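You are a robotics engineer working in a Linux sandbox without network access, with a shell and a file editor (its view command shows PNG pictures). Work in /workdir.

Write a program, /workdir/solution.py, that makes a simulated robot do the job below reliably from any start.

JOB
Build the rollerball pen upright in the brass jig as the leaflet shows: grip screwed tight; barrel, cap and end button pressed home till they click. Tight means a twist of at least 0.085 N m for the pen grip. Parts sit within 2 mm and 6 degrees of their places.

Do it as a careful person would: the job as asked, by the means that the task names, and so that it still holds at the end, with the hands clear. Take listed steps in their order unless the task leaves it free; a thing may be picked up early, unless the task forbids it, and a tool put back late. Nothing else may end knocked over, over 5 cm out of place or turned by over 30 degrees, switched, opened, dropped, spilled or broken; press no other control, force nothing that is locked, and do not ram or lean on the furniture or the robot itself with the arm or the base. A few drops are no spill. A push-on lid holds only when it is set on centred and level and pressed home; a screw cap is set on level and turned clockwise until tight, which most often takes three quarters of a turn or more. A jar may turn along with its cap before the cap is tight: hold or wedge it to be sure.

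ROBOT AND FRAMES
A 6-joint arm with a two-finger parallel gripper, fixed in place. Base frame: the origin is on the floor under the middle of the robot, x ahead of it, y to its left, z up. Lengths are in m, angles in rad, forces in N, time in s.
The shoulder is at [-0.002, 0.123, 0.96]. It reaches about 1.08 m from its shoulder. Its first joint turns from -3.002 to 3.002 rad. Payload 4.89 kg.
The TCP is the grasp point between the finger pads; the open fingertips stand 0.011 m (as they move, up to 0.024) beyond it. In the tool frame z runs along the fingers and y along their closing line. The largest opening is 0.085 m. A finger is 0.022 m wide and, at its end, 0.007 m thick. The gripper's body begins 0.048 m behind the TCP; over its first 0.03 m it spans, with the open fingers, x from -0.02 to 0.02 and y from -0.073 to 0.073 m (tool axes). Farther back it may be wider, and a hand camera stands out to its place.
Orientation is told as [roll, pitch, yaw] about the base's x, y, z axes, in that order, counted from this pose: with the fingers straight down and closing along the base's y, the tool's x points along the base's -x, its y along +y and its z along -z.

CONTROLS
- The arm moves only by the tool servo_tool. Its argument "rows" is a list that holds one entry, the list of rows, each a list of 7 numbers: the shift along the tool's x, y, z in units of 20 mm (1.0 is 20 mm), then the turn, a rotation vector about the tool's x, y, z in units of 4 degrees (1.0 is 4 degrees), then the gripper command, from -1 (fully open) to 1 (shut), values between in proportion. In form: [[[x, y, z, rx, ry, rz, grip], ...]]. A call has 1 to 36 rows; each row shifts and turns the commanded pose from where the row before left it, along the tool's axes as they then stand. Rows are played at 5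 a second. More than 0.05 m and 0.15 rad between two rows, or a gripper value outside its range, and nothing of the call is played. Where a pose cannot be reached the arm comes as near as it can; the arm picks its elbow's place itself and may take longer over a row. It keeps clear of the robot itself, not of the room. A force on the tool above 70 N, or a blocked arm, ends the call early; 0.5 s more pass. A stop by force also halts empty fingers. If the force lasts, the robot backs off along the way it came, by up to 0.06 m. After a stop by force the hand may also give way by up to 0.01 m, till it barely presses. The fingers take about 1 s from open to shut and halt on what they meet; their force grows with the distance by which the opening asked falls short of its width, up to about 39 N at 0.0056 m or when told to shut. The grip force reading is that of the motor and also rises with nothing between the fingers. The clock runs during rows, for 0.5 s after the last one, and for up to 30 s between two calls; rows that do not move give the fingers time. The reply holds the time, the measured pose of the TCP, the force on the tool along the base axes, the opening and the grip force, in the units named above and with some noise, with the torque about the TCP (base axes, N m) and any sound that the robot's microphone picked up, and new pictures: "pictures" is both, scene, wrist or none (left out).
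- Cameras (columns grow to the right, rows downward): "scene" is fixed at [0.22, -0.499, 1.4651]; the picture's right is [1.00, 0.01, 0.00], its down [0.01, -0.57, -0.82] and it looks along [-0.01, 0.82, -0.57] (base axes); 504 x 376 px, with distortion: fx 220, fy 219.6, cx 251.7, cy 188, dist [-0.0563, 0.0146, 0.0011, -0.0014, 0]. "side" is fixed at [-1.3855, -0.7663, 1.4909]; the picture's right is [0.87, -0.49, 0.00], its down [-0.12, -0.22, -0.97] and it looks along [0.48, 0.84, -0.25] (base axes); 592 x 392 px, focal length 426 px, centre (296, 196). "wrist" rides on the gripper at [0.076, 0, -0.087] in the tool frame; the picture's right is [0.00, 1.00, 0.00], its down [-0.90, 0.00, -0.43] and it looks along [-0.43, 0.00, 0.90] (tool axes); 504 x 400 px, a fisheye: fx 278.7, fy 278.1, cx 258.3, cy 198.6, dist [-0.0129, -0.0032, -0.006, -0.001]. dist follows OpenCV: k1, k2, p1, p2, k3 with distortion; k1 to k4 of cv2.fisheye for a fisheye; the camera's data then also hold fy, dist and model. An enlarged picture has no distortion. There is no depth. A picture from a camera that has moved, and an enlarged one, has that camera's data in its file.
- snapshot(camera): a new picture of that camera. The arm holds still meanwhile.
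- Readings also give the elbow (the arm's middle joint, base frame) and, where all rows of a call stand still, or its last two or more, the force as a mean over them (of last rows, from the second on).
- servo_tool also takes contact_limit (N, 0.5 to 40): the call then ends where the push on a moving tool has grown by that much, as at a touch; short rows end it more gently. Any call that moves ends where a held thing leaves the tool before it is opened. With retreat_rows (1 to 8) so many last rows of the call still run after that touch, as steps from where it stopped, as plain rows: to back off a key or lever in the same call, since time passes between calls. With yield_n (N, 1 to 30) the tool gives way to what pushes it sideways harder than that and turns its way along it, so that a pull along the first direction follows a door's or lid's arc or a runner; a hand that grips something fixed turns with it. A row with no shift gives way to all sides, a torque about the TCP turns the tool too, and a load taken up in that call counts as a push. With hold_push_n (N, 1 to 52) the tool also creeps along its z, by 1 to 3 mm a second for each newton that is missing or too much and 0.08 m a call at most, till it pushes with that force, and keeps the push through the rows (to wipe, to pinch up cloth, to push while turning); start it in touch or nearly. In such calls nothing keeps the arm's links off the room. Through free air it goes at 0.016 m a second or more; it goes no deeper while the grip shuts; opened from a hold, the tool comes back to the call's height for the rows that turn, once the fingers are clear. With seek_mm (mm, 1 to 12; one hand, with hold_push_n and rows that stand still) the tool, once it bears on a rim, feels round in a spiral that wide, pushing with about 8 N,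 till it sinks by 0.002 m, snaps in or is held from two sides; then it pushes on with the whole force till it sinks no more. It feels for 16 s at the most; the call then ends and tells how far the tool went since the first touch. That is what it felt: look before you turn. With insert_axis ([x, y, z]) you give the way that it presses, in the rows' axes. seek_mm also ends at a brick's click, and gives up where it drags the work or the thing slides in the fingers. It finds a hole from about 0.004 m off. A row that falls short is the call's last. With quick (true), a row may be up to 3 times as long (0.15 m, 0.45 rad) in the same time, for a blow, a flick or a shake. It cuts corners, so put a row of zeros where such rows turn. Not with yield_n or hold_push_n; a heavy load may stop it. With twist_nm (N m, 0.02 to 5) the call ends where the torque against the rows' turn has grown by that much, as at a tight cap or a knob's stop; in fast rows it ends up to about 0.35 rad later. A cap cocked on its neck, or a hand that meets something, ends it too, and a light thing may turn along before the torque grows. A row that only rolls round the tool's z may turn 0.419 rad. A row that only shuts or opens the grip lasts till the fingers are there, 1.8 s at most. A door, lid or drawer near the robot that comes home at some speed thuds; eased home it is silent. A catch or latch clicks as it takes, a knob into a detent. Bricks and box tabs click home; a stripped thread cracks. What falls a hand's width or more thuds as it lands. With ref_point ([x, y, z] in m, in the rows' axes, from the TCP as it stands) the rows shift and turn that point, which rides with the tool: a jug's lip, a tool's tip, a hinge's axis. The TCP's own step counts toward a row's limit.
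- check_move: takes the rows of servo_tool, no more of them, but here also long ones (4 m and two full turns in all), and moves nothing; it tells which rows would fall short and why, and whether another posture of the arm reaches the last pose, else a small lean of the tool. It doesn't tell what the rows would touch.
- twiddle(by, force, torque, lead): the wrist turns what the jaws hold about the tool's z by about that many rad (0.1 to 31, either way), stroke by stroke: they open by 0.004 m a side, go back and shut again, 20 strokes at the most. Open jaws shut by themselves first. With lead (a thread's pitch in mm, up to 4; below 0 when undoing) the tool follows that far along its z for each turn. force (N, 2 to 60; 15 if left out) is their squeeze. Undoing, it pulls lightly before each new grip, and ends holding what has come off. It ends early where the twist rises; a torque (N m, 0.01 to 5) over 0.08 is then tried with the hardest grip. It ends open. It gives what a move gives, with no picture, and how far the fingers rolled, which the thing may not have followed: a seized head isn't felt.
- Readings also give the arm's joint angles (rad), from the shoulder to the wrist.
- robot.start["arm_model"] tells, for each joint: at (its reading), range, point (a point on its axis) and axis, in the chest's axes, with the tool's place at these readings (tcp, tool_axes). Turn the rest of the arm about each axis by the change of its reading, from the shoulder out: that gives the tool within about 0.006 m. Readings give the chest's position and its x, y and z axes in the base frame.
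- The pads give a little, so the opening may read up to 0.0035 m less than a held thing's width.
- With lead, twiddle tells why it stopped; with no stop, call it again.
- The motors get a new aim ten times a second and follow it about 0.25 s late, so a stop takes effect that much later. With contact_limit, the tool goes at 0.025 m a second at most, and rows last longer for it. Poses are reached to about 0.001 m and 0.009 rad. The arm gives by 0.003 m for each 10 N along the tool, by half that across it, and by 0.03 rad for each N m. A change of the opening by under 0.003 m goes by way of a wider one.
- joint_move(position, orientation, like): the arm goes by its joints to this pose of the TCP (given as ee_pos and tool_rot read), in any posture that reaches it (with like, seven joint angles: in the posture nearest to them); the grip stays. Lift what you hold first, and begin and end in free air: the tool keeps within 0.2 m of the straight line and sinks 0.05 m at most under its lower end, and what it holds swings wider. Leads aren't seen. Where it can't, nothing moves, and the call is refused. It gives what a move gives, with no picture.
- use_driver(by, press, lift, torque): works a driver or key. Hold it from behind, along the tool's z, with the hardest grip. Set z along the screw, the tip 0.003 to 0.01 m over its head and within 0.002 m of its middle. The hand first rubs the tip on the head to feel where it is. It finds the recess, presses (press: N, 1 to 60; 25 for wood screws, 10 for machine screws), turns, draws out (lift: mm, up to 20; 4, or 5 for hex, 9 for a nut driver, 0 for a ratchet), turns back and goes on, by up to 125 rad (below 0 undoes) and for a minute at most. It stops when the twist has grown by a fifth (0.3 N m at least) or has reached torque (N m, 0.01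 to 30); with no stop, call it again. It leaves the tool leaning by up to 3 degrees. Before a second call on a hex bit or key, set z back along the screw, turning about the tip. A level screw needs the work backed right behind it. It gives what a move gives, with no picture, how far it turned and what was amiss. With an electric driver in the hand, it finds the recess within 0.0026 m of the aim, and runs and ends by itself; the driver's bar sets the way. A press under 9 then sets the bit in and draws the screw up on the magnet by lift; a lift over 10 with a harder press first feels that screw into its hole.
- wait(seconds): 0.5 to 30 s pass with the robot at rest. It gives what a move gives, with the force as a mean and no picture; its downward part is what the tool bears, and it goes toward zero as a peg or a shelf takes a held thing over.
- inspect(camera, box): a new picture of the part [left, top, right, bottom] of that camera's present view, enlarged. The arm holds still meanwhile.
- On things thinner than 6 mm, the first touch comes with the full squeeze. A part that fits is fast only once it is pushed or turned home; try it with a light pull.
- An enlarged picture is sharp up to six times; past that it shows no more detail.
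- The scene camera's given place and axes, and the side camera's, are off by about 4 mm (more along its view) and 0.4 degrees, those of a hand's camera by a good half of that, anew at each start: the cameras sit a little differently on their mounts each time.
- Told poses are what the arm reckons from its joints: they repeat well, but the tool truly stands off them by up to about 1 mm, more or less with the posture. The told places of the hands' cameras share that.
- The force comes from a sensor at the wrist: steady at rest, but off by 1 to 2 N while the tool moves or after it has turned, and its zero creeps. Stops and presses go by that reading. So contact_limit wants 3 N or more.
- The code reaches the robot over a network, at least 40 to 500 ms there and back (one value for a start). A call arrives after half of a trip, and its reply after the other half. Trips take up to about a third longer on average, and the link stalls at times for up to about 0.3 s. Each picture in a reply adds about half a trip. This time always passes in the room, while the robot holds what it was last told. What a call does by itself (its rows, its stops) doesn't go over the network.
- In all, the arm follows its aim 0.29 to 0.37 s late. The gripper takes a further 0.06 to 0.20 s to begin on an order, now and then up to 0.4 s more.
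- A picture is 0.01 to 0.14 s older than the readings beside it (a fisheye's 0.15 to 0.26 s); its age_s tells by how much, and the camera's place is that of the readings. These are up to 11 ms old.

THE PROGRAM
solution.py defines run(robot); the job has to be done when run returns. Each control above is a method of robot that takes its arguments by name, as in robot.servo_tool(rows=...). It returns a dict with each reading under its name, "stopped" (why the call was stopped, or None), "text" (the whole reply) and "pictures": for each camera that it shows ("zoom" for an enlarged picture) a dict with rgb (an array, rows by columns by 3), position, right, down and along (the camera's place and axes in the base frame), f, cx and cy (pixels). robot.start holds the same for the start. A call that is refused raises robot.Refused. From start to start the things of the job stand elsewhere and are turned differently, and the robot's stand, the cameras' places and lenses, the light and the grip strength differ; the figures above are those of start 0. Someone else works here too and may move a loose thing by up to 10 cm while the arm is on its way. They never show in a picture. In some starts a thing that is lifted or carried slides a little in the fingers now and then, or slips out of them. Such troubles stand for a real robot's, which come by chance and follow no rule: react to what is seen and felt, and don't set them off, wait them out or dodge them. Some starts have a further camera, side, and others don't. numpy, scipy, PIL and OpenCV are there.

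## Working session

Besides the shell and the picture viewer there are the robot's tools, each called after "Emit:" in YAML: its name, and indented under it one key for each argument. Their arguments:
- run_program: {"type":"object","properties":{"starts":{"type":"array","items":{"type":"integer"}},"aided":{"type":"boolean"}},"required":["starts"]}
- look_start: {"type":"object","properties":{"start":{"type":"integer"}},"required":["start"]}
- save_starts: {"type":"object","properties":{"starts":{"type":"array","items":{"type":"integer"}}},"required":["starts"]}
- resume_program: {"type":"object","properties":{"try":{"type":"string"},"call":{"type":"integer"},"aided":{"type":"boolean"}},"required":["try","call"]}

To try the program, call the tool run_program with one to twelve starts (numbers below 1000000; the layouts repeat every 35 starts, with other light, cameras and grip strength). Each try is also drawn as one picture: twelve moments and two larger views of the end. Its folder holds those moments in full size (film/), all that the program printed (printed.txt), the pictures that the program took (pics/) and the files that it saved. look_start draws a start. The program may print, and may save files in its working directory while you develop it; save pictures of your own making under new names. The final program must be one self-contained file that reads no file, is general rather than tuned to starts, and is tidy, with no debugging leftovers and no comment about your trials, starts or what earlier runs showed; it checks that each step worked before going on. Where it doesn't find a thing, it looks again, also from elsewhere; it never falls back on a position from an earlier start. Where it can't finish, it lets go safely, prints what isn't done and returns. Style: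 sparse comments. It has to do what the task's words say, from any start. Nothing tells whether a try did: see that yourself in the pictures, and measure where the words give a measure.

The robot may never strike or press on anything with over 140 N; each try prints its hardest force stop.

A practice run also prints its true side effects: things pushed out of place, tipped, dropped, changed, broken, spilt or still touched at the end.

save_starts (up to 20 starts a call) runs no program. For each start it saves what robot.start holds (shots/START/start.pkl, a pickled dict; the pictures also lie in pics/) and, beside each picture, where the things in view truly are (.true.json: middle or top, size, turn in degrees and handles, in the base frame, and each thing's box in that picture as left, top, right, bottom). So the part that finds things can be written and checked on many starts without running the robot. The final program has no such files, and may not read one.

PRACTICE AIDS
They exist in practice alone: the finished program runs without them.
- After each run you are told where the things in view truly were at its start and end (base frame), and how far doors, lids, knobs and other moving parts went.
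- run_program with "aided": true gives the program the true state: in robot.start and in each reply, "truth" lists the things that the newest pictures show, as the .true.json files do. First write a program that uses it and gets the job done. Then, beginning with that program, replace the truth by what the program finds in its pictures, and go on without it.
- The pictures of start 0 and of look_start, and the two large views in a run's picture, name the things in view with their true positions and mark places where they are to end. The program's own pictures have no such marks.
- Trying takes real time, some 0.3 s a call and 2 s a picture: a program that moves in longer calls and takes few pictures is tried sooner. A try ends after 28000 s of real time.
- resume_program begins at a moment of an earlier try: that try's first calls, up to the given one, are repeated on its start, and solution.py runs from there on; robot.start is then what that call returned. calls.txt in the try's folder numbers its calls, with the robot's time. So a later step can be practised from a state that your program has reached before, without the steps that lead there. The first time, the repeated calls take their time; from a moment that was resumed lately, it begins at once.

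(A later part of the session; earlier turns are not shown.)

```bash
cd /workdir && cat src/i_job.py
```

```text
# ---------------------------------------------------------------- building the pen

TOUCH, HARD_PUSH = 3.5, 35
TIGHT, THREAD_PITCH = 0.12, 1.0
ENTERED, CAPTURE = 2.8 * MM, 0.55 * MM    # how deep a part is surely in, and how near its hole it drops in
TWINS = {BARREL: [upright((0, 0, 0), angle) for angle in (-0.35, 0.35)],    # poses that look much the same
         BUTTON: [Pose(BUTTON.length * UP, HEADLONG[0])]}


def pad_axes(hand):
    """Level along the pads towards the camera's side, across the pads, and up."""
    across = unit(hand.R[:, 1] * [1, 1, 0])
    return np.c_[np.cross(UP, across), across, UP] * [1, -1, 1]


def squeezed(grasp, solid):
    """The grasp once the pads have laid the part's axis between them."""
    flat = abs(grasp.axis[1]) > 0.7
    laid = unit(grasp.axis * ([0, 1, 0] if flat else [1, 0, 1]))
    grasp = turned(grasp, swing(grasp.axis, laid), (solid.min(0) + solid.max(0)) / 2)
    across = grasp(solid)[:, 1]
    return grasp.shifted(-(across.min() + across.max()) / 2 * Y)


def turned(pose, vector, pivot):
    R = turn(vector) @ pose.R
    return Pose(pose(pivot) - R @ pivot, R)


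def rolled(pose, angle):
    return pose @ upright((0, 0, 0), angle)


def likeliest_hole(touches, spread):
    """Where the hole most likely is after these touches on its rim; a deeper touch was on its chamfer."""
    offsets = np.dstack(np.mgrid[-20:21, -20:21]) * 0.2 * MM
    belief = (1 + np.sum((offsets / spread) ** 2, 2) / 4) ** -3
    for *place, height in touches:
        away = np.linalg.norm(offsets - place, axis=2) / CAPTURE
        belief *= 1 - 0.85 * np.exp(-away ** 4)
        if height < np.median(np.array(touches)[:, 2]) - 0.4 * MM:
            belief *= 0.4 + np.exp(-(away / 2.2) ** 4)
    return offsets.reshape(-1, 2)[blur(belief, 1.5).argmax()]


class Job(Bench):
    """Takes the parts one by one to the pen."""

    def __init__(self, robot):
        super().__init__(robot)
        self.detours, self.done, self.screwed = collections.Counter(), [], False

    def best_fit(self, part, starts, views, spread, **options):
        """Fits the part from each start; a later start has to be clearly better to win."""
        others = self.things(part)
        maps, rest = [view.evidence for view in views], [view.unexplained(others) for view in views]
        fits = [refine(part.shape, start, views, spread, others, **options) for start in starts]
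        fits = [(pose, support * likeness(part, pose, views, maps, rest, others)) for pose, support in fits]
        return max([(fits[0][0], 1.15 * fits[0][1]), *fits[1:]], key=lambda fit: fit[1])

    def rested(self, part, pose):
        """The pose with the part's lowest point on the floor under it."""
        floors = np.r_[self.floors(pose(part.middle)), self.jig.p[2] + part.slots[:, 2]]
        gap = min(floors - pose(part.shape.corners)[:, 2].min(), key=abs)
        return pose.shifted(gap * UP) if abs(gap) < 4 * MM else pose

    def approach(self, part):
        """Brings the open hand over the part and makes sure that it is still there."""
        doubted, held_at = None, part.zone.mean() * UP
        for _ in range(5):
            seen = self.rested(part, self.loose[part])
            plan = Planner(self, part).plan(seen, choosy=not self.detours[part])
            self.arm.grip(plan.opening)
            self.travel(plan.hand)
            views = [self.look(seen(held_at), max(0.025, 0.4 * part.length))]
            starts = [seen @ twin for twin in (Pose(), *TWINS.get(part, ()))]
            pose, quality = self.best_fit(part, starts, views, [1.5 * MM, 1.5 * MM, 0, 0.01, 0.01, 0.04], pivot=held_at)
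            shift = pose(held_at) - seen(held_at)
            if quality > 0.5 * SURE:
                self.loose[part] = pose
                if np.linalg.norm(shift) < 2.5 * MM and angle_between(pose, seen) < 0.2:
                    return plan._replace(hand=plan.hand.shifted(shift))
            elif doubted and np.linalg.norm(doubted.p - seen.p) < 2 * MM:
                return plan
            else:
                doubted = seen
                self.find_again(part, seen.p)
        raise Trouble(f"the {part.name} is not where it was seen")

    def pick(self, part, plan):
        arm = self.arm
        arm.centre(np.zeros(3), plan.hand.p)
        arm.descend(arm.pose.p[2] - plan.hand.p[2], 5, 5 * MM, 1.2 * MM)
        if arm.pose.p[2] > plan.hand.p[2] + 2 * MM:
            raise Trouble("the fingers met something")
        grasps = [squeezed(arm.pose.inverse() @ self.loose[part], plan.solid)]
        if part.period and abs(grasps[0].axis[1]) < 0.7:
            on_flats = rolled(grasps[0], wrap(bearing(grasps[0].R[1]), part.period))
            grasps += [squeezed(rolled(on_flats, angle), plan.solid) for angle in (0, np.pi / 6)[:1 + (part is BARREL)]]
        arm.grip(0.0)
        misses = [abs(np.ptp(grasp(plan.solid)[:, 1]) - arm.opening - 0.4 * MM) for grasp in grasps]
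        if min(misses) > min(3.5 * MM, part.girth / 2):
            raise Trouble(f"the fingers missed the {part.name}")
        self.held, self.grasp = part, grasps[np.argmin([misses[0] + 0.5 * MM, *misses[1:]])]
        del self.loose[part]

    def holding(self):
        return self.held and self.arm.asked == 0 and self.arm.opening > 2 * MM

    def carried(self):
        return self.arm.pose @ self.grasp

    def let_go(self, opening, places):
        """Eases off, opens, and notes where the part was left."""
        arm = self.arm
        if arm.pose.p[2] > arm.aim.p[2] + 1.2 * MM:
            arm.rise(arm.pose.p[2] - arm.aim.p[2])
        places[self.held], self.held = self.carried(), None
        arm.grip(opening)
        self.travel(arm.aim)

    def put_down(self, goal, opening):
        part, arm = self.held, self.arm
        self.travel(goal)
        arm.descend(arm.pose.p[2] - goal.p[2] + 1.5 * MM, TOUCH)
        self.let_go(opening, self.loose)
        self.detours[part] += 1

    def pen_top(self):
        tops = [pose.p[2] + part.length for part, pose in self.built.items()]
        return max(tops, default=self.jig.p[2] + BARREL.mouth)

    def fit_grasp(self, views):
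        """Where the held part is: as it was picked, unless a slide or a turn in the fingers fits clearly better."""
        part, hand = self.held, self.arm.pose
        axes, pivot = pad_axes(hand), part.zone.mean() * UP
        (along, across, _), (tilt, roll) = axes.T, (0.02, 0.08) if part is CLIP else (0.006, 0.005)
        starts = [self.carried()]
        if part.period:
            starts += [hand @ squeezed(rolled(self.grasp, k * part.period / 4), part.shape.corners) for k in (-2, -1, 1, 2)]
        firm = self.best_fit(part, starts, views, [0.8 * MM, 0.8 * MM, 0.5 * MM, tilt, 0.015, roll], axes=axes, pivot=pivot)
        guess = Pose(starts[0].p, firm[0].R)
        starts += [guess.shifted(by * MM * way) for way in (UP, along) for by in (-9, -6, -3, 3, 6)]
        starts += [turned(guess, across * by, pivot) for by in (-0.3, -0.2, -0.1, -0.05, 0.05, 0.1, 0.2, 0.3)]
        for _ in range(2):
            slid = self.best_fit(part, starts, views, [3 * MM, 0.8 * MM, 4 * MM, 3 * tilt, 0.06, 2 * roll],
                                 axes=axes, pivot=pivot, reach=2 * MM)
            starts = [slid[0]]
        return slid if slid[1] > max(1.3 * firm[1] + 0.04, SURE) else firm

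    def measure_grasp(self):
        part, guess = self.held, self.carried()
        corners = part.shape.corners
        views = [self.look(guess((corners.min(0) + corners.max(0)) / 2), 0.016 + 0.5 * np.ptp(corners[:, 2]))]
        if part.length > 0.06:
            views.append(self.look(guess.p, 0.025))
        pose, quality = self.fit_grasp(views)
        if quality > 0.5 * SURE:
            self.grasp = self.arm.pose.inverse() @ pose

    def measure_pen(self, part):
        """The pen has play in the jig: sees where its axis is at the part's mouth."""
        base, mouth = part.base, self.jig.p + part.mouth * UP
        shape, pose = (base.shape, self.built[base]) if base else (JIG, self.jig)
        others = [thing for thing in self.things() if thing[0] is not shape]
        if self.held:
            others.append((self.held.shape, self.carried()))
        play, views = 0.009 if base else 0, [self.look(mouth - 4 * MM * UP, 0.025)]
        fit, support = refine(shape, pose, views, [0.6 * MM, 0.6 * MM, 0.4 * MM, play, play, 0.03], others,
                              pivot=pose.local(self.jig.p + 0.03 * UP))
        return np.r_[fit(pose.local(mouth))[:2], mouth[2]] if support > 0.25 else mouth

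    def line_up(self, opening):
        """Measures part and pen from one place, then holds the part just over its mouth; gives the mouth."""
        part, arm = self.held, self.arm
        for _ in range(3):
            cost, hand = Planner(self, part).seat(self.grasp, opening)
            if not np.isfinite(cost):
                raise Trouble(f"the {part.name} is held badly")
            seated = hand @ self.grasp
            self.travel(hand.shifted((self.pen_top() + 10 * MM - seated.p[2]) * UP - 36 * MM * pad_axes(hand)[:, 0]))
            self.measure_grasp()
            if angle_between(self.carried(), seated) < 0.08:
                break
        mouth, now = self.measure_pen(part), self.carried()
        beside = mouth + 2.5 * MM * seated.R[:, 0] * (part is CLIP)
        height = max(now.p[2], self.pen_top() + 7 * MM - part.shape.corners[:, 2].min())
        over = Pose([*beside[:2], height], seated.R) @ self.grasp.inverse()
        arm.move(arm.aim.shifted((height - now.p[2]) * UP), over, step=0.012)
        arm.centre(self.grasp.p, beside)
        arm.descend(self.carried().p[2] - mouth[2] - 4 * MM, TOUCH, 3 * MM, 1.5 * MM)
        return mouth

    def feel_in(self, mouth):
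        """Lowers the held part onto its mouth, and hops about on the rim till it goes in."""
        arm, axes, touches = self.arm, pad_axes(self.arm.pose), []
        sight = (mouth - (arm.pose @ self.eye.mount).p) @ axes
        spread = np.hypot(0.6, [min(1.5, 0.6 * abs(sight[0] / sight[2])), 0]) * MM
        arm.centre(self.grasp.p, mouth)
        for _ in range(14):
            met = arm.descend(self.carried().p[2] - mouth[2] + 5 * MM, TOUCH, 12 * MM)
            if not self.holding():
                raise Trouble(f"the {self.held.name} slipped out")
            touches.append((self.carried().p - mouth) @ axes)
            rim = np.median(np.array(touches)[:, 2])
            if not met or touches[-1][2] < max(-ENTERED, min(-1 * MM, rim - 2.5 * MM)):
                return True
            goal = mouth + axes[:, :2] @ likeliest_hole(touches, spread)
            arm.rise(2.5 * MM)
            arm.centre(self.grasp.p, goal)
        if abs(rim) < 8 * MM:
            self.grasp = arm.pose.inverse() @ self.carried().shifted(-rim * UP)
        return False

    def push_home(self):
        """Tells whether the held part went down to its seat."""
        part, arm = self.held, self.arm
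        seat, force = self.jig.p[2] + part.seat, part.click or TOUCH + 1
        beyond = force * GIVE + 1.5 * MM
        arm.descend(self.carried().p[2] - seat + beyond, force, beyond + 5 * MM, (0.6 + 0.02 * force) * MM)
        return arm.clicked or self.carried().p[2] - seat < max(5.5 * MM, 0.2 * (part.mouth - part.seat))

    def insert(self, opening):
        if not any(self.feel_in(self.line_up(opening)) and self.push_home() for _ in range(4)):
            raise Trouble(f"the {self.held.name} does not go in")
        self.let_go(opening, self.built)

    def see_on_pen(self, part):
        """Looks at the part from the side; gives its height over its seat, or None if it is not on the pen."""
        left = self.built[part]
        yaw = left.yaw if part is CLIP else self.jig.yaw
        seat = upright(self.jig.p + part.seat * UP, yaw)
        top = seat((part.length - min(part.length / 2, 12 * MM)) * UP)
        views = []
        for _ in range(2):
            for _ in range(2):
                views += self.look_anew(top - 8 * MM * UP * (part is CLIP), 0.03, 0.2, views, part, tilt=0.95, gaze=0.35)
            starts = [seat.shifted(rise * UP) for rise in np.arange(0, min(part.mouth - part.seat + 3 * MM, 0.016), 3 * MM)]
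            if part is CLIP:
                starts += [rolled(seat, angle) for angle in np.arange(1, 21) * 0.3]
            spread = [1.5 * MM, 1.5 * MM, 2 * MM, 0.01, 0.01, 0.15 if part is CLIP else 0.03]
            pose, quality = self.best_fit(part, starts, views, spread, pivot=seat.local(top))
            if quality > 0.7 * SURE:
                self.built[part] = upright([*self.jig.p[:2], pose.p[2]], pose.yaw)
                return pose.p[2] - seat.p[2]
        return None

    def straddle(self, part, height, headings=HEADINGS):
        """Lowers the open upright hand round the pen till the fingertips are at this height."""
        arm = self.arm
        hand = self.fingers_down(self.jig.p + height * UP, part.girth, headings)
        arm.grip(part.girth + 10 * MM)
        self.travel(hand)
        arm.centre(np.zeros(3), self.measure_pen(part))
        if arm.descend(arm.pose.p[2] - hand.p[2], 5, 4 * MM, 1 * MM):
            raise Trouble("the fingers met the pen")

    def screw(self):
        arm = self.arm
        self.straddle(GRIP, GRIP.seat + 5.5 * MM)
        for _ in range(5):
            stopped = arm.note(self.robot.twiddle(by=12.0, lead=THREAD_PITCH, torque=TIGHT))
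            arm.aim, arm.asked = arm.pose, arm.opening
            if stopped:
                break
        self.screwed = "torque asked" in (stopped or "")
        self.travel(arm.aim)

    def turn_clip(self):
        arm, yaw = self.arm, self.built[CLIP].yaw
        by, ahead = np.clip(wrap(self.jig.yaw - yaw), -2, 2), bearing(self.jig.p - SHOULDER)
        heading = ahead + wrap(yaw + by / 2 - ahead, np.pi) - by / 2
        self.straddle(CLIP, self.built[CLIP].p[2] - self.jig.p[2] + 1 * MM, [heading])
        arm.grip(0.0)
        arm.move(Pose(arm.aim.p, turn(UP * by) @ arm.aim.R), turn_step=0.08)
        self.built[CLIP] = rolled(self.built[CLIP], by)
        arm.grip(CLIP.girth + 10 * MM)
        self.travel(arm.aim)

    def secure(self, part):
        """Checks the part on the pen, and does the next thing that it lacks; tells whether it lacked nothing."""
        high = self.see_on_pen(part)
        if high is None:
            self.find_again(part, self.jig.p)
        elif part is GRIP and not self.screwed:
            self.screw()
        elif part.click and (high > 1.5 * MM or not self.arm.clicked):
            self.press_on(self.built[part](part.length * UP), HARD_PUSH)
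            self.arm.clicked = True
            self.travel(self.arm.aim)
        elif high > 1.5 * MM:
            self.loose[part] = self.built.pop(part)
        elif part is CLIP and abs(wrap(self.built[part].yaw - self.jig.yaw)) > 0.06:
            self.turn_clip()
        else:
            self.built[part] = upright(self.jig.p + part.seat * UP, self.built[part].yaw)
            return True
        return False

    def empty_hand(self):
        """Lays down what is still held, opens and withdraws."""
        arm = self.arm
        if self.holding():
            opening = arm.opening + 7 * MM
            lean = np.arccos(-arm.pose.axis[2].clip(-1, 1)) * np.sign(-arm.pose.R[2, 0])
            for goal in itertools.islice(Planner(self, self.held).set_down(self.grasp, opening, lean), 1):
                self.put_down(goal, opening)
        elif self.held:
            last = self.carried()
            if np.linalg.norm((last.p - self.jig.p)[:2]) < 4 * MM:
                self.built[self.held] = last
            else:
                self.loose[self.held] = upright([*last.p[:2], self.jig.p[2]])
            self.held = None
        if not self.held:
            arm.grip(max(arm.opening + 6 * MM, 0.02))
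        self.travel(arm.aim)

    def mount(self, part):
        lost = False
        for _ in range(12):
            try:
                if lost:
                    self.empty_hand()
                    if part not in self.built:
                        self.find_again(part, self.loose.get(part, self.jig).p)
                    lost = False
                if part not in self.built:
                    plan, self.arm.clicked = self.approach(part), False
                    self.pick(part, plan)
                    if plan.direct:
                        self.insert(plan.opening)
                    else:
                        self.put_down(plan.goal, plan.opening)
                        lost = True
                elif self.secure(part):
                    return
            except (Trouble, self.robot.Refused) as trouble:
                print(f"{part.name}: {trouble}")
                lost = True
        raise Trouble(f"the {part.name} could not be mounted")

    def build(self):
        self.survey()
        for part in PARTS:
            self.mount(part)
            self.done.append(part)

    def withdraw(self):
        if self.jig:
            self.empty_hand()
            self.arm.rise(0.05, 0.025)


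def run(robot):
    job = Job(robot)
    try:
        job.build()
    except (Trouble, robot.Refused) as trouble:
        print(f"Stopped: {trouble}. Not done:", ", ".join(part.name for part in PARTS if part not in job.done))
    with contextlib.suppress(Trouble, robot.Refused):
        job.withdraw()
```

```bash
cd /workdir && cat src/a_geometry.py src/b_shapes.py src/c_models.py
```

```text
"""Builds the rollerball pen in the brass jig, guided by the wrist camera and the force sensor."""
import collections
import contextlib
import functools
import itertools

import cv2
import numpy as np
from scipy import ndimage
from scipy.spatial import ConvexHull
from scipy.spatial.transform import Rotation

MM = 0.001
X, Y, UP = np.eye(3)
DOWNWARD = np.diag([-1.0, 1.0, -1.0])


# ---------------------------------------------------------------- geometry

def unit(v):
    return v / np.maximum(np.linalg.norm(v, axis=-1, keepdims=True), 1e-12)


def wrap(angle, period=2 * np.pi):
    return (angle + period / 2) % period - period / 2


def turn(vector):
    return cv2.Rodrigues(np.asarray(vector, float))[0]


def turn_vector(matrix):
    return Rotation.from_matrix(matrix).as_rotvec()


def bearing(v):
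    return np.arctan2(v[1], v[0])


def level(angle):
    return np.array([np.cos(angle), np.sin(angle), 0.0])


def swing(a, b):
    """Rotation vector of the least turn that takes direction a to b."""
    axis = np.cross(a, b)
    return unit(axis) * np.arctan2(np.linalg.norm(axis), a @ b)


class Pose:
    def __init__(self, p=(0, 0, 0), R=np.eye(3)):
        self.p, self.R = np.array(p, float), np.array(R, float)

    def __matmul__(self, other):
        return Pose(self.p + self.R @ other.p, self.R @ other.R)

    def __call__(self, points):
        return np.asarray(points) @ self.R.T + self.p

    def inverse(self):
        return Pose(-self.p @ self.R, self.R.T)

    def local(self, points):
        return (np.asarray(points) - self.p) @ self.R

    def shifted(self, by):
        return Pose(self.p + by, self.R)

    @property
    def axis(self):
        return self.R[:, 2]

    @property
    def yaw(self):
        return bearing(self.R[:, 0])


def angle_between(a, b):
    return np.linalg.norm(turn_vector(a.R @ b.R.T))


def upright(p, yaw=0.0):
    return Pose(p, turn(UP * yaw))


def hand_turn(heading, lean=0.0):
    """Fingers down and leaning towards the heading; the camera trails behind."""
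    return turn(UP * heading) @ turn(-Y * lean) @ DOWNWARD


# ---------------------------------------------------------------- shapes (given in mm)

WOOD, BRASS, RED, BLACK, WALNUT, WHITE, STEEL, BLUE = range(8)


def hexagon(across_flats):
    return across_flats / np.sqrt(3) * np.array([level(a)[:2] for a in np.radians(30 + 60 * np.arange(6))])


def rectangle(x0, x1, y0, y1):
    return np.array([[x0, y0], [x1, y0], [x1, y1], [x0, y1]], float)


def ring_of(count):
    a = 2 * np.pi * np.arange(count) / count
    return np.c_[np.cos(a), np.sin(a), np.zeros(count)]


def midpoints(count):
    return (np.arange(max(1, int(count))) + 0.5) / max(1, int(count))


def table(count, *columns):
    return np.column_stack([np.broadcast_to(c, (count, np.shape(c)[-1] if np.ndim(c) else 1)) for c in columns])


class Shape:
    """A rigid thing: the edges and skin that a camera sees, and the room that it takes."""

    def __init__(self, pitch=1.0):
        self.pitch = pitch
        self.edges = np.zeros((0, 10))   # point, tangent, outward, colour
        self.flanks = np.zeros((0, 7))   # centre of a circle, radius, radial and axial normal, colour
        self.skin = np.zeros((0, 8))     # point, normal, area, colour
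        self.pieces = []                 # corners, bounding planes and colour of each convex piece

    def edge(self, a, b, outward, colour):
        k = midpoints(np.linalg.norm(b - a) / self.pitch + 1)[:, None]
        self.edges = np.r_[self.edges, table(len(k), (a + k * (b - a)) * MM, unit(b - a), outward, colour)]

    def cover(self, points, normals, area, colour):
        share = area * MM ** 2 / len(points)
        self.skin = np.r_[self.skin, table(len(points), points * MM, normals, share, colour)]

    def patch(self, a, b, c, colour):
        """Skin on the parallelogram with the corner a and its neighbours b and c."""
        s, t = (midpoints(np.linalg.norm(q - a) / self.pitch / 3 + 1) for q in (b, c))
        normal = np.cross(b - a, c - a)
        self.cover(np.array([a + i * (b - a) + j * (c - a) for i in s for j in t]),
                   unit(normal), np.linalg.norm(normal), colour)

    def piece(self, corners, colour):
        planes = np.unique(ConvexHull(corners * MM).equations.round(7), axis=0)
        self.pieces.append((corners * MM, planes, colour))

    def prism(self, corners, z0, z1, colour, hole=None):
        low, high = (np.c_[corners, np.full(len(corners), z)] for z in (z0, z1))
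        self.piece(np.r_[low, high], colour)
        outward = unit(np.cross(np.roll(low, -1, 0) - low, UP))
        for i, j in zip(range(len(low)), np.roll(range(len(low)), -1)):
            self.patch(low[i], low[j], high[i], colour)
            self.edge(high[i], high[j], outward[i] + UP * (colour != WOOD), colour)
            if colour != WOOD:
                self.edge(low[i], low[j], outward[i] - UP, colour)
                self.edge(low[j], high[j], outward[i] + outward[j], colour)
            if hole:
                a, b = (high[k] * [hole, hole, 1] for k in (i, j))
                self.edge(a, b, UP - outward[i], colour)
                self.patch(a, high[i], b, colour)
        if len(corners) == 4:
            self.patch(high[0], high[1], high[3], colour)
            self.patch(low[0], low[3], low[1], colour)
        return self

    def lathe(self, colour, *profile, at=(0, 0)):
        """A turned piece; the profile's points (radius, height) run outwards, up and inwards."""
        at, profile = np.r_[at, 0], np.array(profile, float)
        normals = unit(np.diff(profile, axis=0))[:, ::-1] * [1, -1]
        for (r0, z0), (r1, z1), (nr, nz) in zip(profile, profile[1:], normals):
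            length = np.hypot(r1 - r0, z1 - z0)
            steps = midpoints(length / self.pitch / 3 + 1)
            for k in steps:
                r = r0 + k * (r1 - r0)
                c = ring_of(max(8, int(2 * r / self.pitch)))
                self.cover(at + r * c + UP * (z0 + k * (z1 - z0)), nr * c + nz * UP,
                           2 * np.pi * r * length / len(steps), colour)
            if z1 > z0:
                k = midpoints(length / self.pitch + 1)[:, None]
                circles = np.c_[at + UP * (z0 + k * (z1 - z0)), r0 + k * (r1 - r0)] * MM
                self.flanks = np.r_[self.flanks, table(len(k), circles, [nr, nz], colour)]
                self.piece(at + np.r_[r0 * ring_of(16) + UP * z0, r1 * ring_of(16) + UP * z1], colour)
        before = np.r_[[normals[0][::-1] * [1, -1]], normals]
        after = np.r_[normals, [normals[-1][::-1] * [-1, 1]]]
        for (r, z), a, b in zip(profile, before, after):
            if r > 1 and a @ b < 0.8:
                c = ring_of(int(2 * np.pi * r / self.pitch) + 6)
                rim = table(len(c), (at + r * c + UP * z) * MM, np.cross(UP, c), (a + b)[0] * c + (a + b)[1] * UP, colour)
                self.edges = np.r_[self.edges, rim]
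        return self

    def skirt(self, *strips):
        """Bare table around the thing, as strips (x0, x1, y0, y1)."""
        for strip in strips:
            a, b, _, c = np.c_[rectangle(*strip), np.zeros(4)]
            self.patch(a, b, c, WOOD)
        return self

    @property
    def slab(self):
        """Only the lowest piece."""
        shape = Shape()
        shape.pieces = self.pieces[:1]
        return shape

    @property
    def corners(self):
        return np.concatenate([piece[0] for piece in self.pieces])

    def hides(self, eye, points):
        """Which of the points lie behind this shape, seen from the eye (all in its own frame)."""
        hidden = np.zeros(len(points), bool)
        for _, planes, _ in self.pieces:
            room = -planes[:, 3] - 0.1 * MM - planes[:, :3] @ eye
            rate = (points - eye) @ planes[:, :3].T
            t = room / np.where(np.abs(rate) < 1e-12, 1e-12, rate)
            hidden |= np.where(rate < 0, t, 0).max(1) < np.where(rate < 0, 1, t).min(1).clip(max=1)
        return hidden

    def outline(self, eye):
        """The visible edge points, the outward direction across each edge, and the colour within."""
        points, colours = self.edges[:, :3], self.edges[:, 9]
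        across = unit(np.cross(self.edges[:, 3:6], points - eye))
        across *= np.where(np.sum(across * self.edges[:, 6:9], 1) < 0, -1, 1)[:, None]
        centres, (r, nr, nz, colour) = self.flanks[:, :3], self.flanks[:, 3:].T
        to_eye = eye - centres
        cos = (nr * r - nz * to_eye[:, 2]) / (nr * np.hypot(to_eye[:, 0], to_eye[:, 1]) + 1e-12)
        seen = np.abs(cos) < 0.98
        for side in (-1, 1):
            a = np.arctan2(to_eye[:, 1], to_eye[:, 0]) + side * np.arccos(cos.clip(-1, 1))
            radial = np.c_[np.cos(a), np.sin(a), 0 * a]
            points = np.r_[points, (centres + r[:, None] * radial)[seen]]
            across = np.r_[across, (nr[:, None] * radial + nz[:, None] * UP)[seen]]
            colours = np.r_[colours, colour[seen]]
        seen = ~self.hides(eye, points)
        return points[seen], across[seen], colours[seen].astype(int)


def make_jig(pitch):
    shape = Shape(pitch).prism(rectangle(-50, 50, -30, 30), 0, 12, WALNUT)
    shape.skin = shape.skin[np.hypot(shape.skin[:, 0], shape.skin[:, 1]) > 17 * MM]
    return shape.prism(hexagon(30), 12, 44, BRASS, hole=14.35 / 30)


def make_block(pitch):
    shape = Shape(pitch).prism(rectangle(-90, 90, -30, 30), 0, 26, WOOD)
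    return shape.lathe(STEEL, (7, 26), (7, 38), (5, 38), (5, 43.5), (0, 44))


def make_board(pitch):
    shape = Shape(pitch).prism(rectangle(-90, 90, -60, 60), 0, 18, WOOD)
    for at, r, top in (((50, -32), 2.5, 23), ((-50, -32), 4.8, 24), ((50, 32), 6.1, 35)):
        shape.lathe(STEEL, (r, 18), (r, top), (0, top), at=at)
    return shape.lathe(STEEL, (7.7, 18), (7.7, 60), (2.3, 60), (2.3, 69), (0, 69), at=(-50, 32))


def make_leaflet(pitch):
    shape = Shape(pitch)
    a, b, c, d = (np.array([x, y, z], float) for y, z in ((-96, 0), (55, 265)) for x in (-210, 210))
    shape.patch(a, b, c, WHITE)
    for start, end, outward in ((a, b, a - c), (c, d, c - a), (a, c, -X), (b, d, X)):
        shape.edge(start, end, outward, WHITE)
    slope = np.linspace(a, c, 15)[:, 1:]
    for front, back in zip(slope, slope[1:]):
        shape.piece(np.array([(x, *q) for x in (-210, 210) for q in (front, back, (96, front[1]))]), WHITE)
    return shape


def make_wall():
    """The room behind the leaflet's stand."""
    shape = Shape()
    shape.piece(np.array(list(itertools.product((-1500, 1500), (130, 900), (0, 2000)))), WHITE)
    return shape


def make_barrel(pitch):
    shape = Shape(pitch).prism(hexagon(14), 0, 88, RED)
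    return shape.lathe(BRASS, (5.1, 88), (5.1, 97.7), (3.55, 98))


def make_refill(pitch):
    shape = Shape(pitch).lathe(BLUE, (0, 0), (3, 0), (3, 11))
    shape.skin[:, 6] *= 6    # steel takes the table's colour, so the blue plug has to count for more
    return shape.lathe(STEEL, (3, 11), (3, 108), (1.2, 111), (1.2, 120.2), (0.4, 123))


def make_ring(pitch):
    return Shape(pitch).lathe(BRASS, (5.5, 0), (8.7, 0), (8.7, 3.8), (5.5, 4))


def make_grip(pitch):
    shape = Shape(pitch).lathe(BLACK, (5.3, 0), (6.85, 0), (6.5, 10), (6.62, 21))
    return shape.lathe(BRASS, (6.62, 21), (3, 30), (1.7, 30))


def make_cap(pitch):
    shape = Shape(pitch).lathe(RED, (7.2, 0), (8.7, 0), (8.7, 1.3)).lathe(BRASS, (8.8, 1.3), (8.8, 5))
    return shape.lathe(RED, (8.7, 5), (8.7, 45.7), (2.45, 46)).lathe(BRASS, (2.45, 46), (2.45, 56.7), (0, 57))


def make_clip(pitch):
    shape = Shape(pitch).lathe(BRASS, (2.8, 0), (8.7, 0.1), (8.7, 3.9), (2.8, 4))
    return shape.prism(rectangle(9.8, 10.9, -2.45, 2.45), -34, 3.5, BRASS)


def make_button(pitch):
    return Shape(pitch).lathe(BLACK, (2.6, 0), (7.95, 0), (7.95, 10.6), (7.1, 12.4), (4.5, 13.6), (0, 14))


def tip_length(opening):
    """How far the fingertips stand beyond the TCP."""
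    return np.sqrt((57.1 * MM) ** 2 - (opening / 2 - 4.9 * MM) ** 2) - 32 * MM


def finger_boxes(opening):
    """Pad, back and knuckle of one finger: half width, y range, z range (mm)."""
    y, z = opening / 2 / MM, tip_length(opening) / MM
    return [(11, y, y + 7.5, z - 38, z), (7.5, y + 7, y + 14, z - 38, z - 6), (14.5, y + 2, y + 31, z - 52, z - 37)]


@functools.cache
def fingers(opening_mm):
    shape = Shape()
    for x, y0, y1, z0, z1 in finger_boxes(opening_mm * MM):
        for side in (-1, 1):
            shape.piece(np.array(list(itertools.product((-x, x), (side * y0, side * y1), (z0, z1)))), WHITE)
    return shape


def hand_shape(opening):
    return fingers(round(opening / MM * 2) / 2)


def attitudes(tilts, yaws, rolls=(0,)):
    """Rotations for all combinations of these angles (degrees)."""
    angles = list(itertools.product(np.arange(yaws) * 360 / yaws, tilts, rolls))
    return Rotation.from_euler("ZYZ", angles, degrees=True).as_matrix()


class Part:
    """A part of the pen. Heights on the part count from its foot, heights on the pen from the table (mm)."""

    def __init__(self, name, make, colours, mark, rests, zone, clear, base, mouth, seat, click=0, slots=(), period=0.0):
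        self.name, self.shape, self.rough = name, make(0.6), make(1.2)
        self.colours, self.mark = colours, UP * mark * MM      # its most telling colours, and where they are
        self.rests = rests                                     # the ways in which it can lie or stand
        self.zone = np.array(zone) * MM                        # where it is gripped
        self.clear = np.array(clear) * MM                      # how low the pads may reach: at worst, and at best
        self.base = base                                       # the part that it goes on
        self.mouth, self.seat = mouth * MM, seat * MM          # where its foot enters, and where it ends
        self.click = click                                     # a push (N) that clicks it home
        self.slots = np.array(slots).reshape(-1, 3) * MM       # its places on the parts block
        self.period = period                                   # of its flats; 0 if it is round
        self.length = self.shape.corners[:, 2].max()
        self.girth = np.ptp(self.shape.corners, axis=0).min()
        self.middle = UP * self.length / 2


STANDING, HEADLONG, LYING = attitudes([0], 1), attitudes([180], 1), attitudes([90], 36)
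LEANING, PROPPED = attitudes([30, 50, 70], 24, range(0, 360, 45)), attitudes([68, 80, 100, 112], 90)
HOLES = [(-60, 0, 6), (60, 0, 6)]
BARREL = Part("barrel", make_barrel, [RED], 44, [attitudes([0], 1, range(0, 60, 10)), attitudes([90], 72), PROPPED],
              zone=(50, 88), clear=(38, 50), base=None, mouth=44, seat=12, click=22, slots=HOLES, period=np.pi / 3)
REFILL = Part("refill", make_refill, [BLUE], 6, [STANDING, attitudes([90], 180), PROPPED],
              zone=(70, 108), clear=(60, 96), base=BARREL, mouth=110, seat=16, slots=HOLES)
RING = Part("trim ring", make_ring, [BRASS], 2, [STANDING],
            zone=(0, 4), clear=(-4, -2), base=BARREL, mouth=110, seat=100, slots=(0, 0, 38))
GRIP = Part("grip", make_grip, [BLACK, BRASS], 13, [STANDING, LYING],
            zone=(0, 21), clear=(-1, 3), base=BARREL, mouth=112, seat=104)
CAP = Part("cap", make_cap, [RED], 23, [STANDING, LYING, PROPPED],
           zone=(8, 45), clear=(3, 12), base=GRIP, mouth=126, seat=104, click=20)
CLIP = Part("clip", make_clip, [BRASS], 2, [attitudes([87], 24, (-67.5, 67.5)), attitudes([180], 24), LEANING],
            zone=(0, 4), clear=(-8, -3), base=CAP, mouth=161, seat=150, period=np.pi / 2)
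BUTTON = Part("end button", make_button, [BLACK], 7, [STANDING, HEADLONG, LYING],
              zone=(0, 10.6), clear=(-3.5, 2), base=CAP, mouth=161, seat=154, click=16)
PARTS = (BARREL, REFILL, RING, GRIP, CAP, CLIP, BUTTON)

JIG, BLOCK, BOARD, LEAFLET, WALL = make_jig(1.0), make_block(1.5), make_board(1.5), make_leaflet(5), make_wall()
SLABS = (JIG, BOARD, BLOCK)
ROUGH_JIG = make_jig(3).skirt((-65, 65, -45, -33), (-65, 65, 33, 45), (-65, -53, -30, 30), (53, 65, -30, 30))
ROUGH_LEAFLET = make_leaflet(12).skirt((-230, 230, -130, -100), (-270, -215, -100, -40), (215, 270, -100, -40))
```

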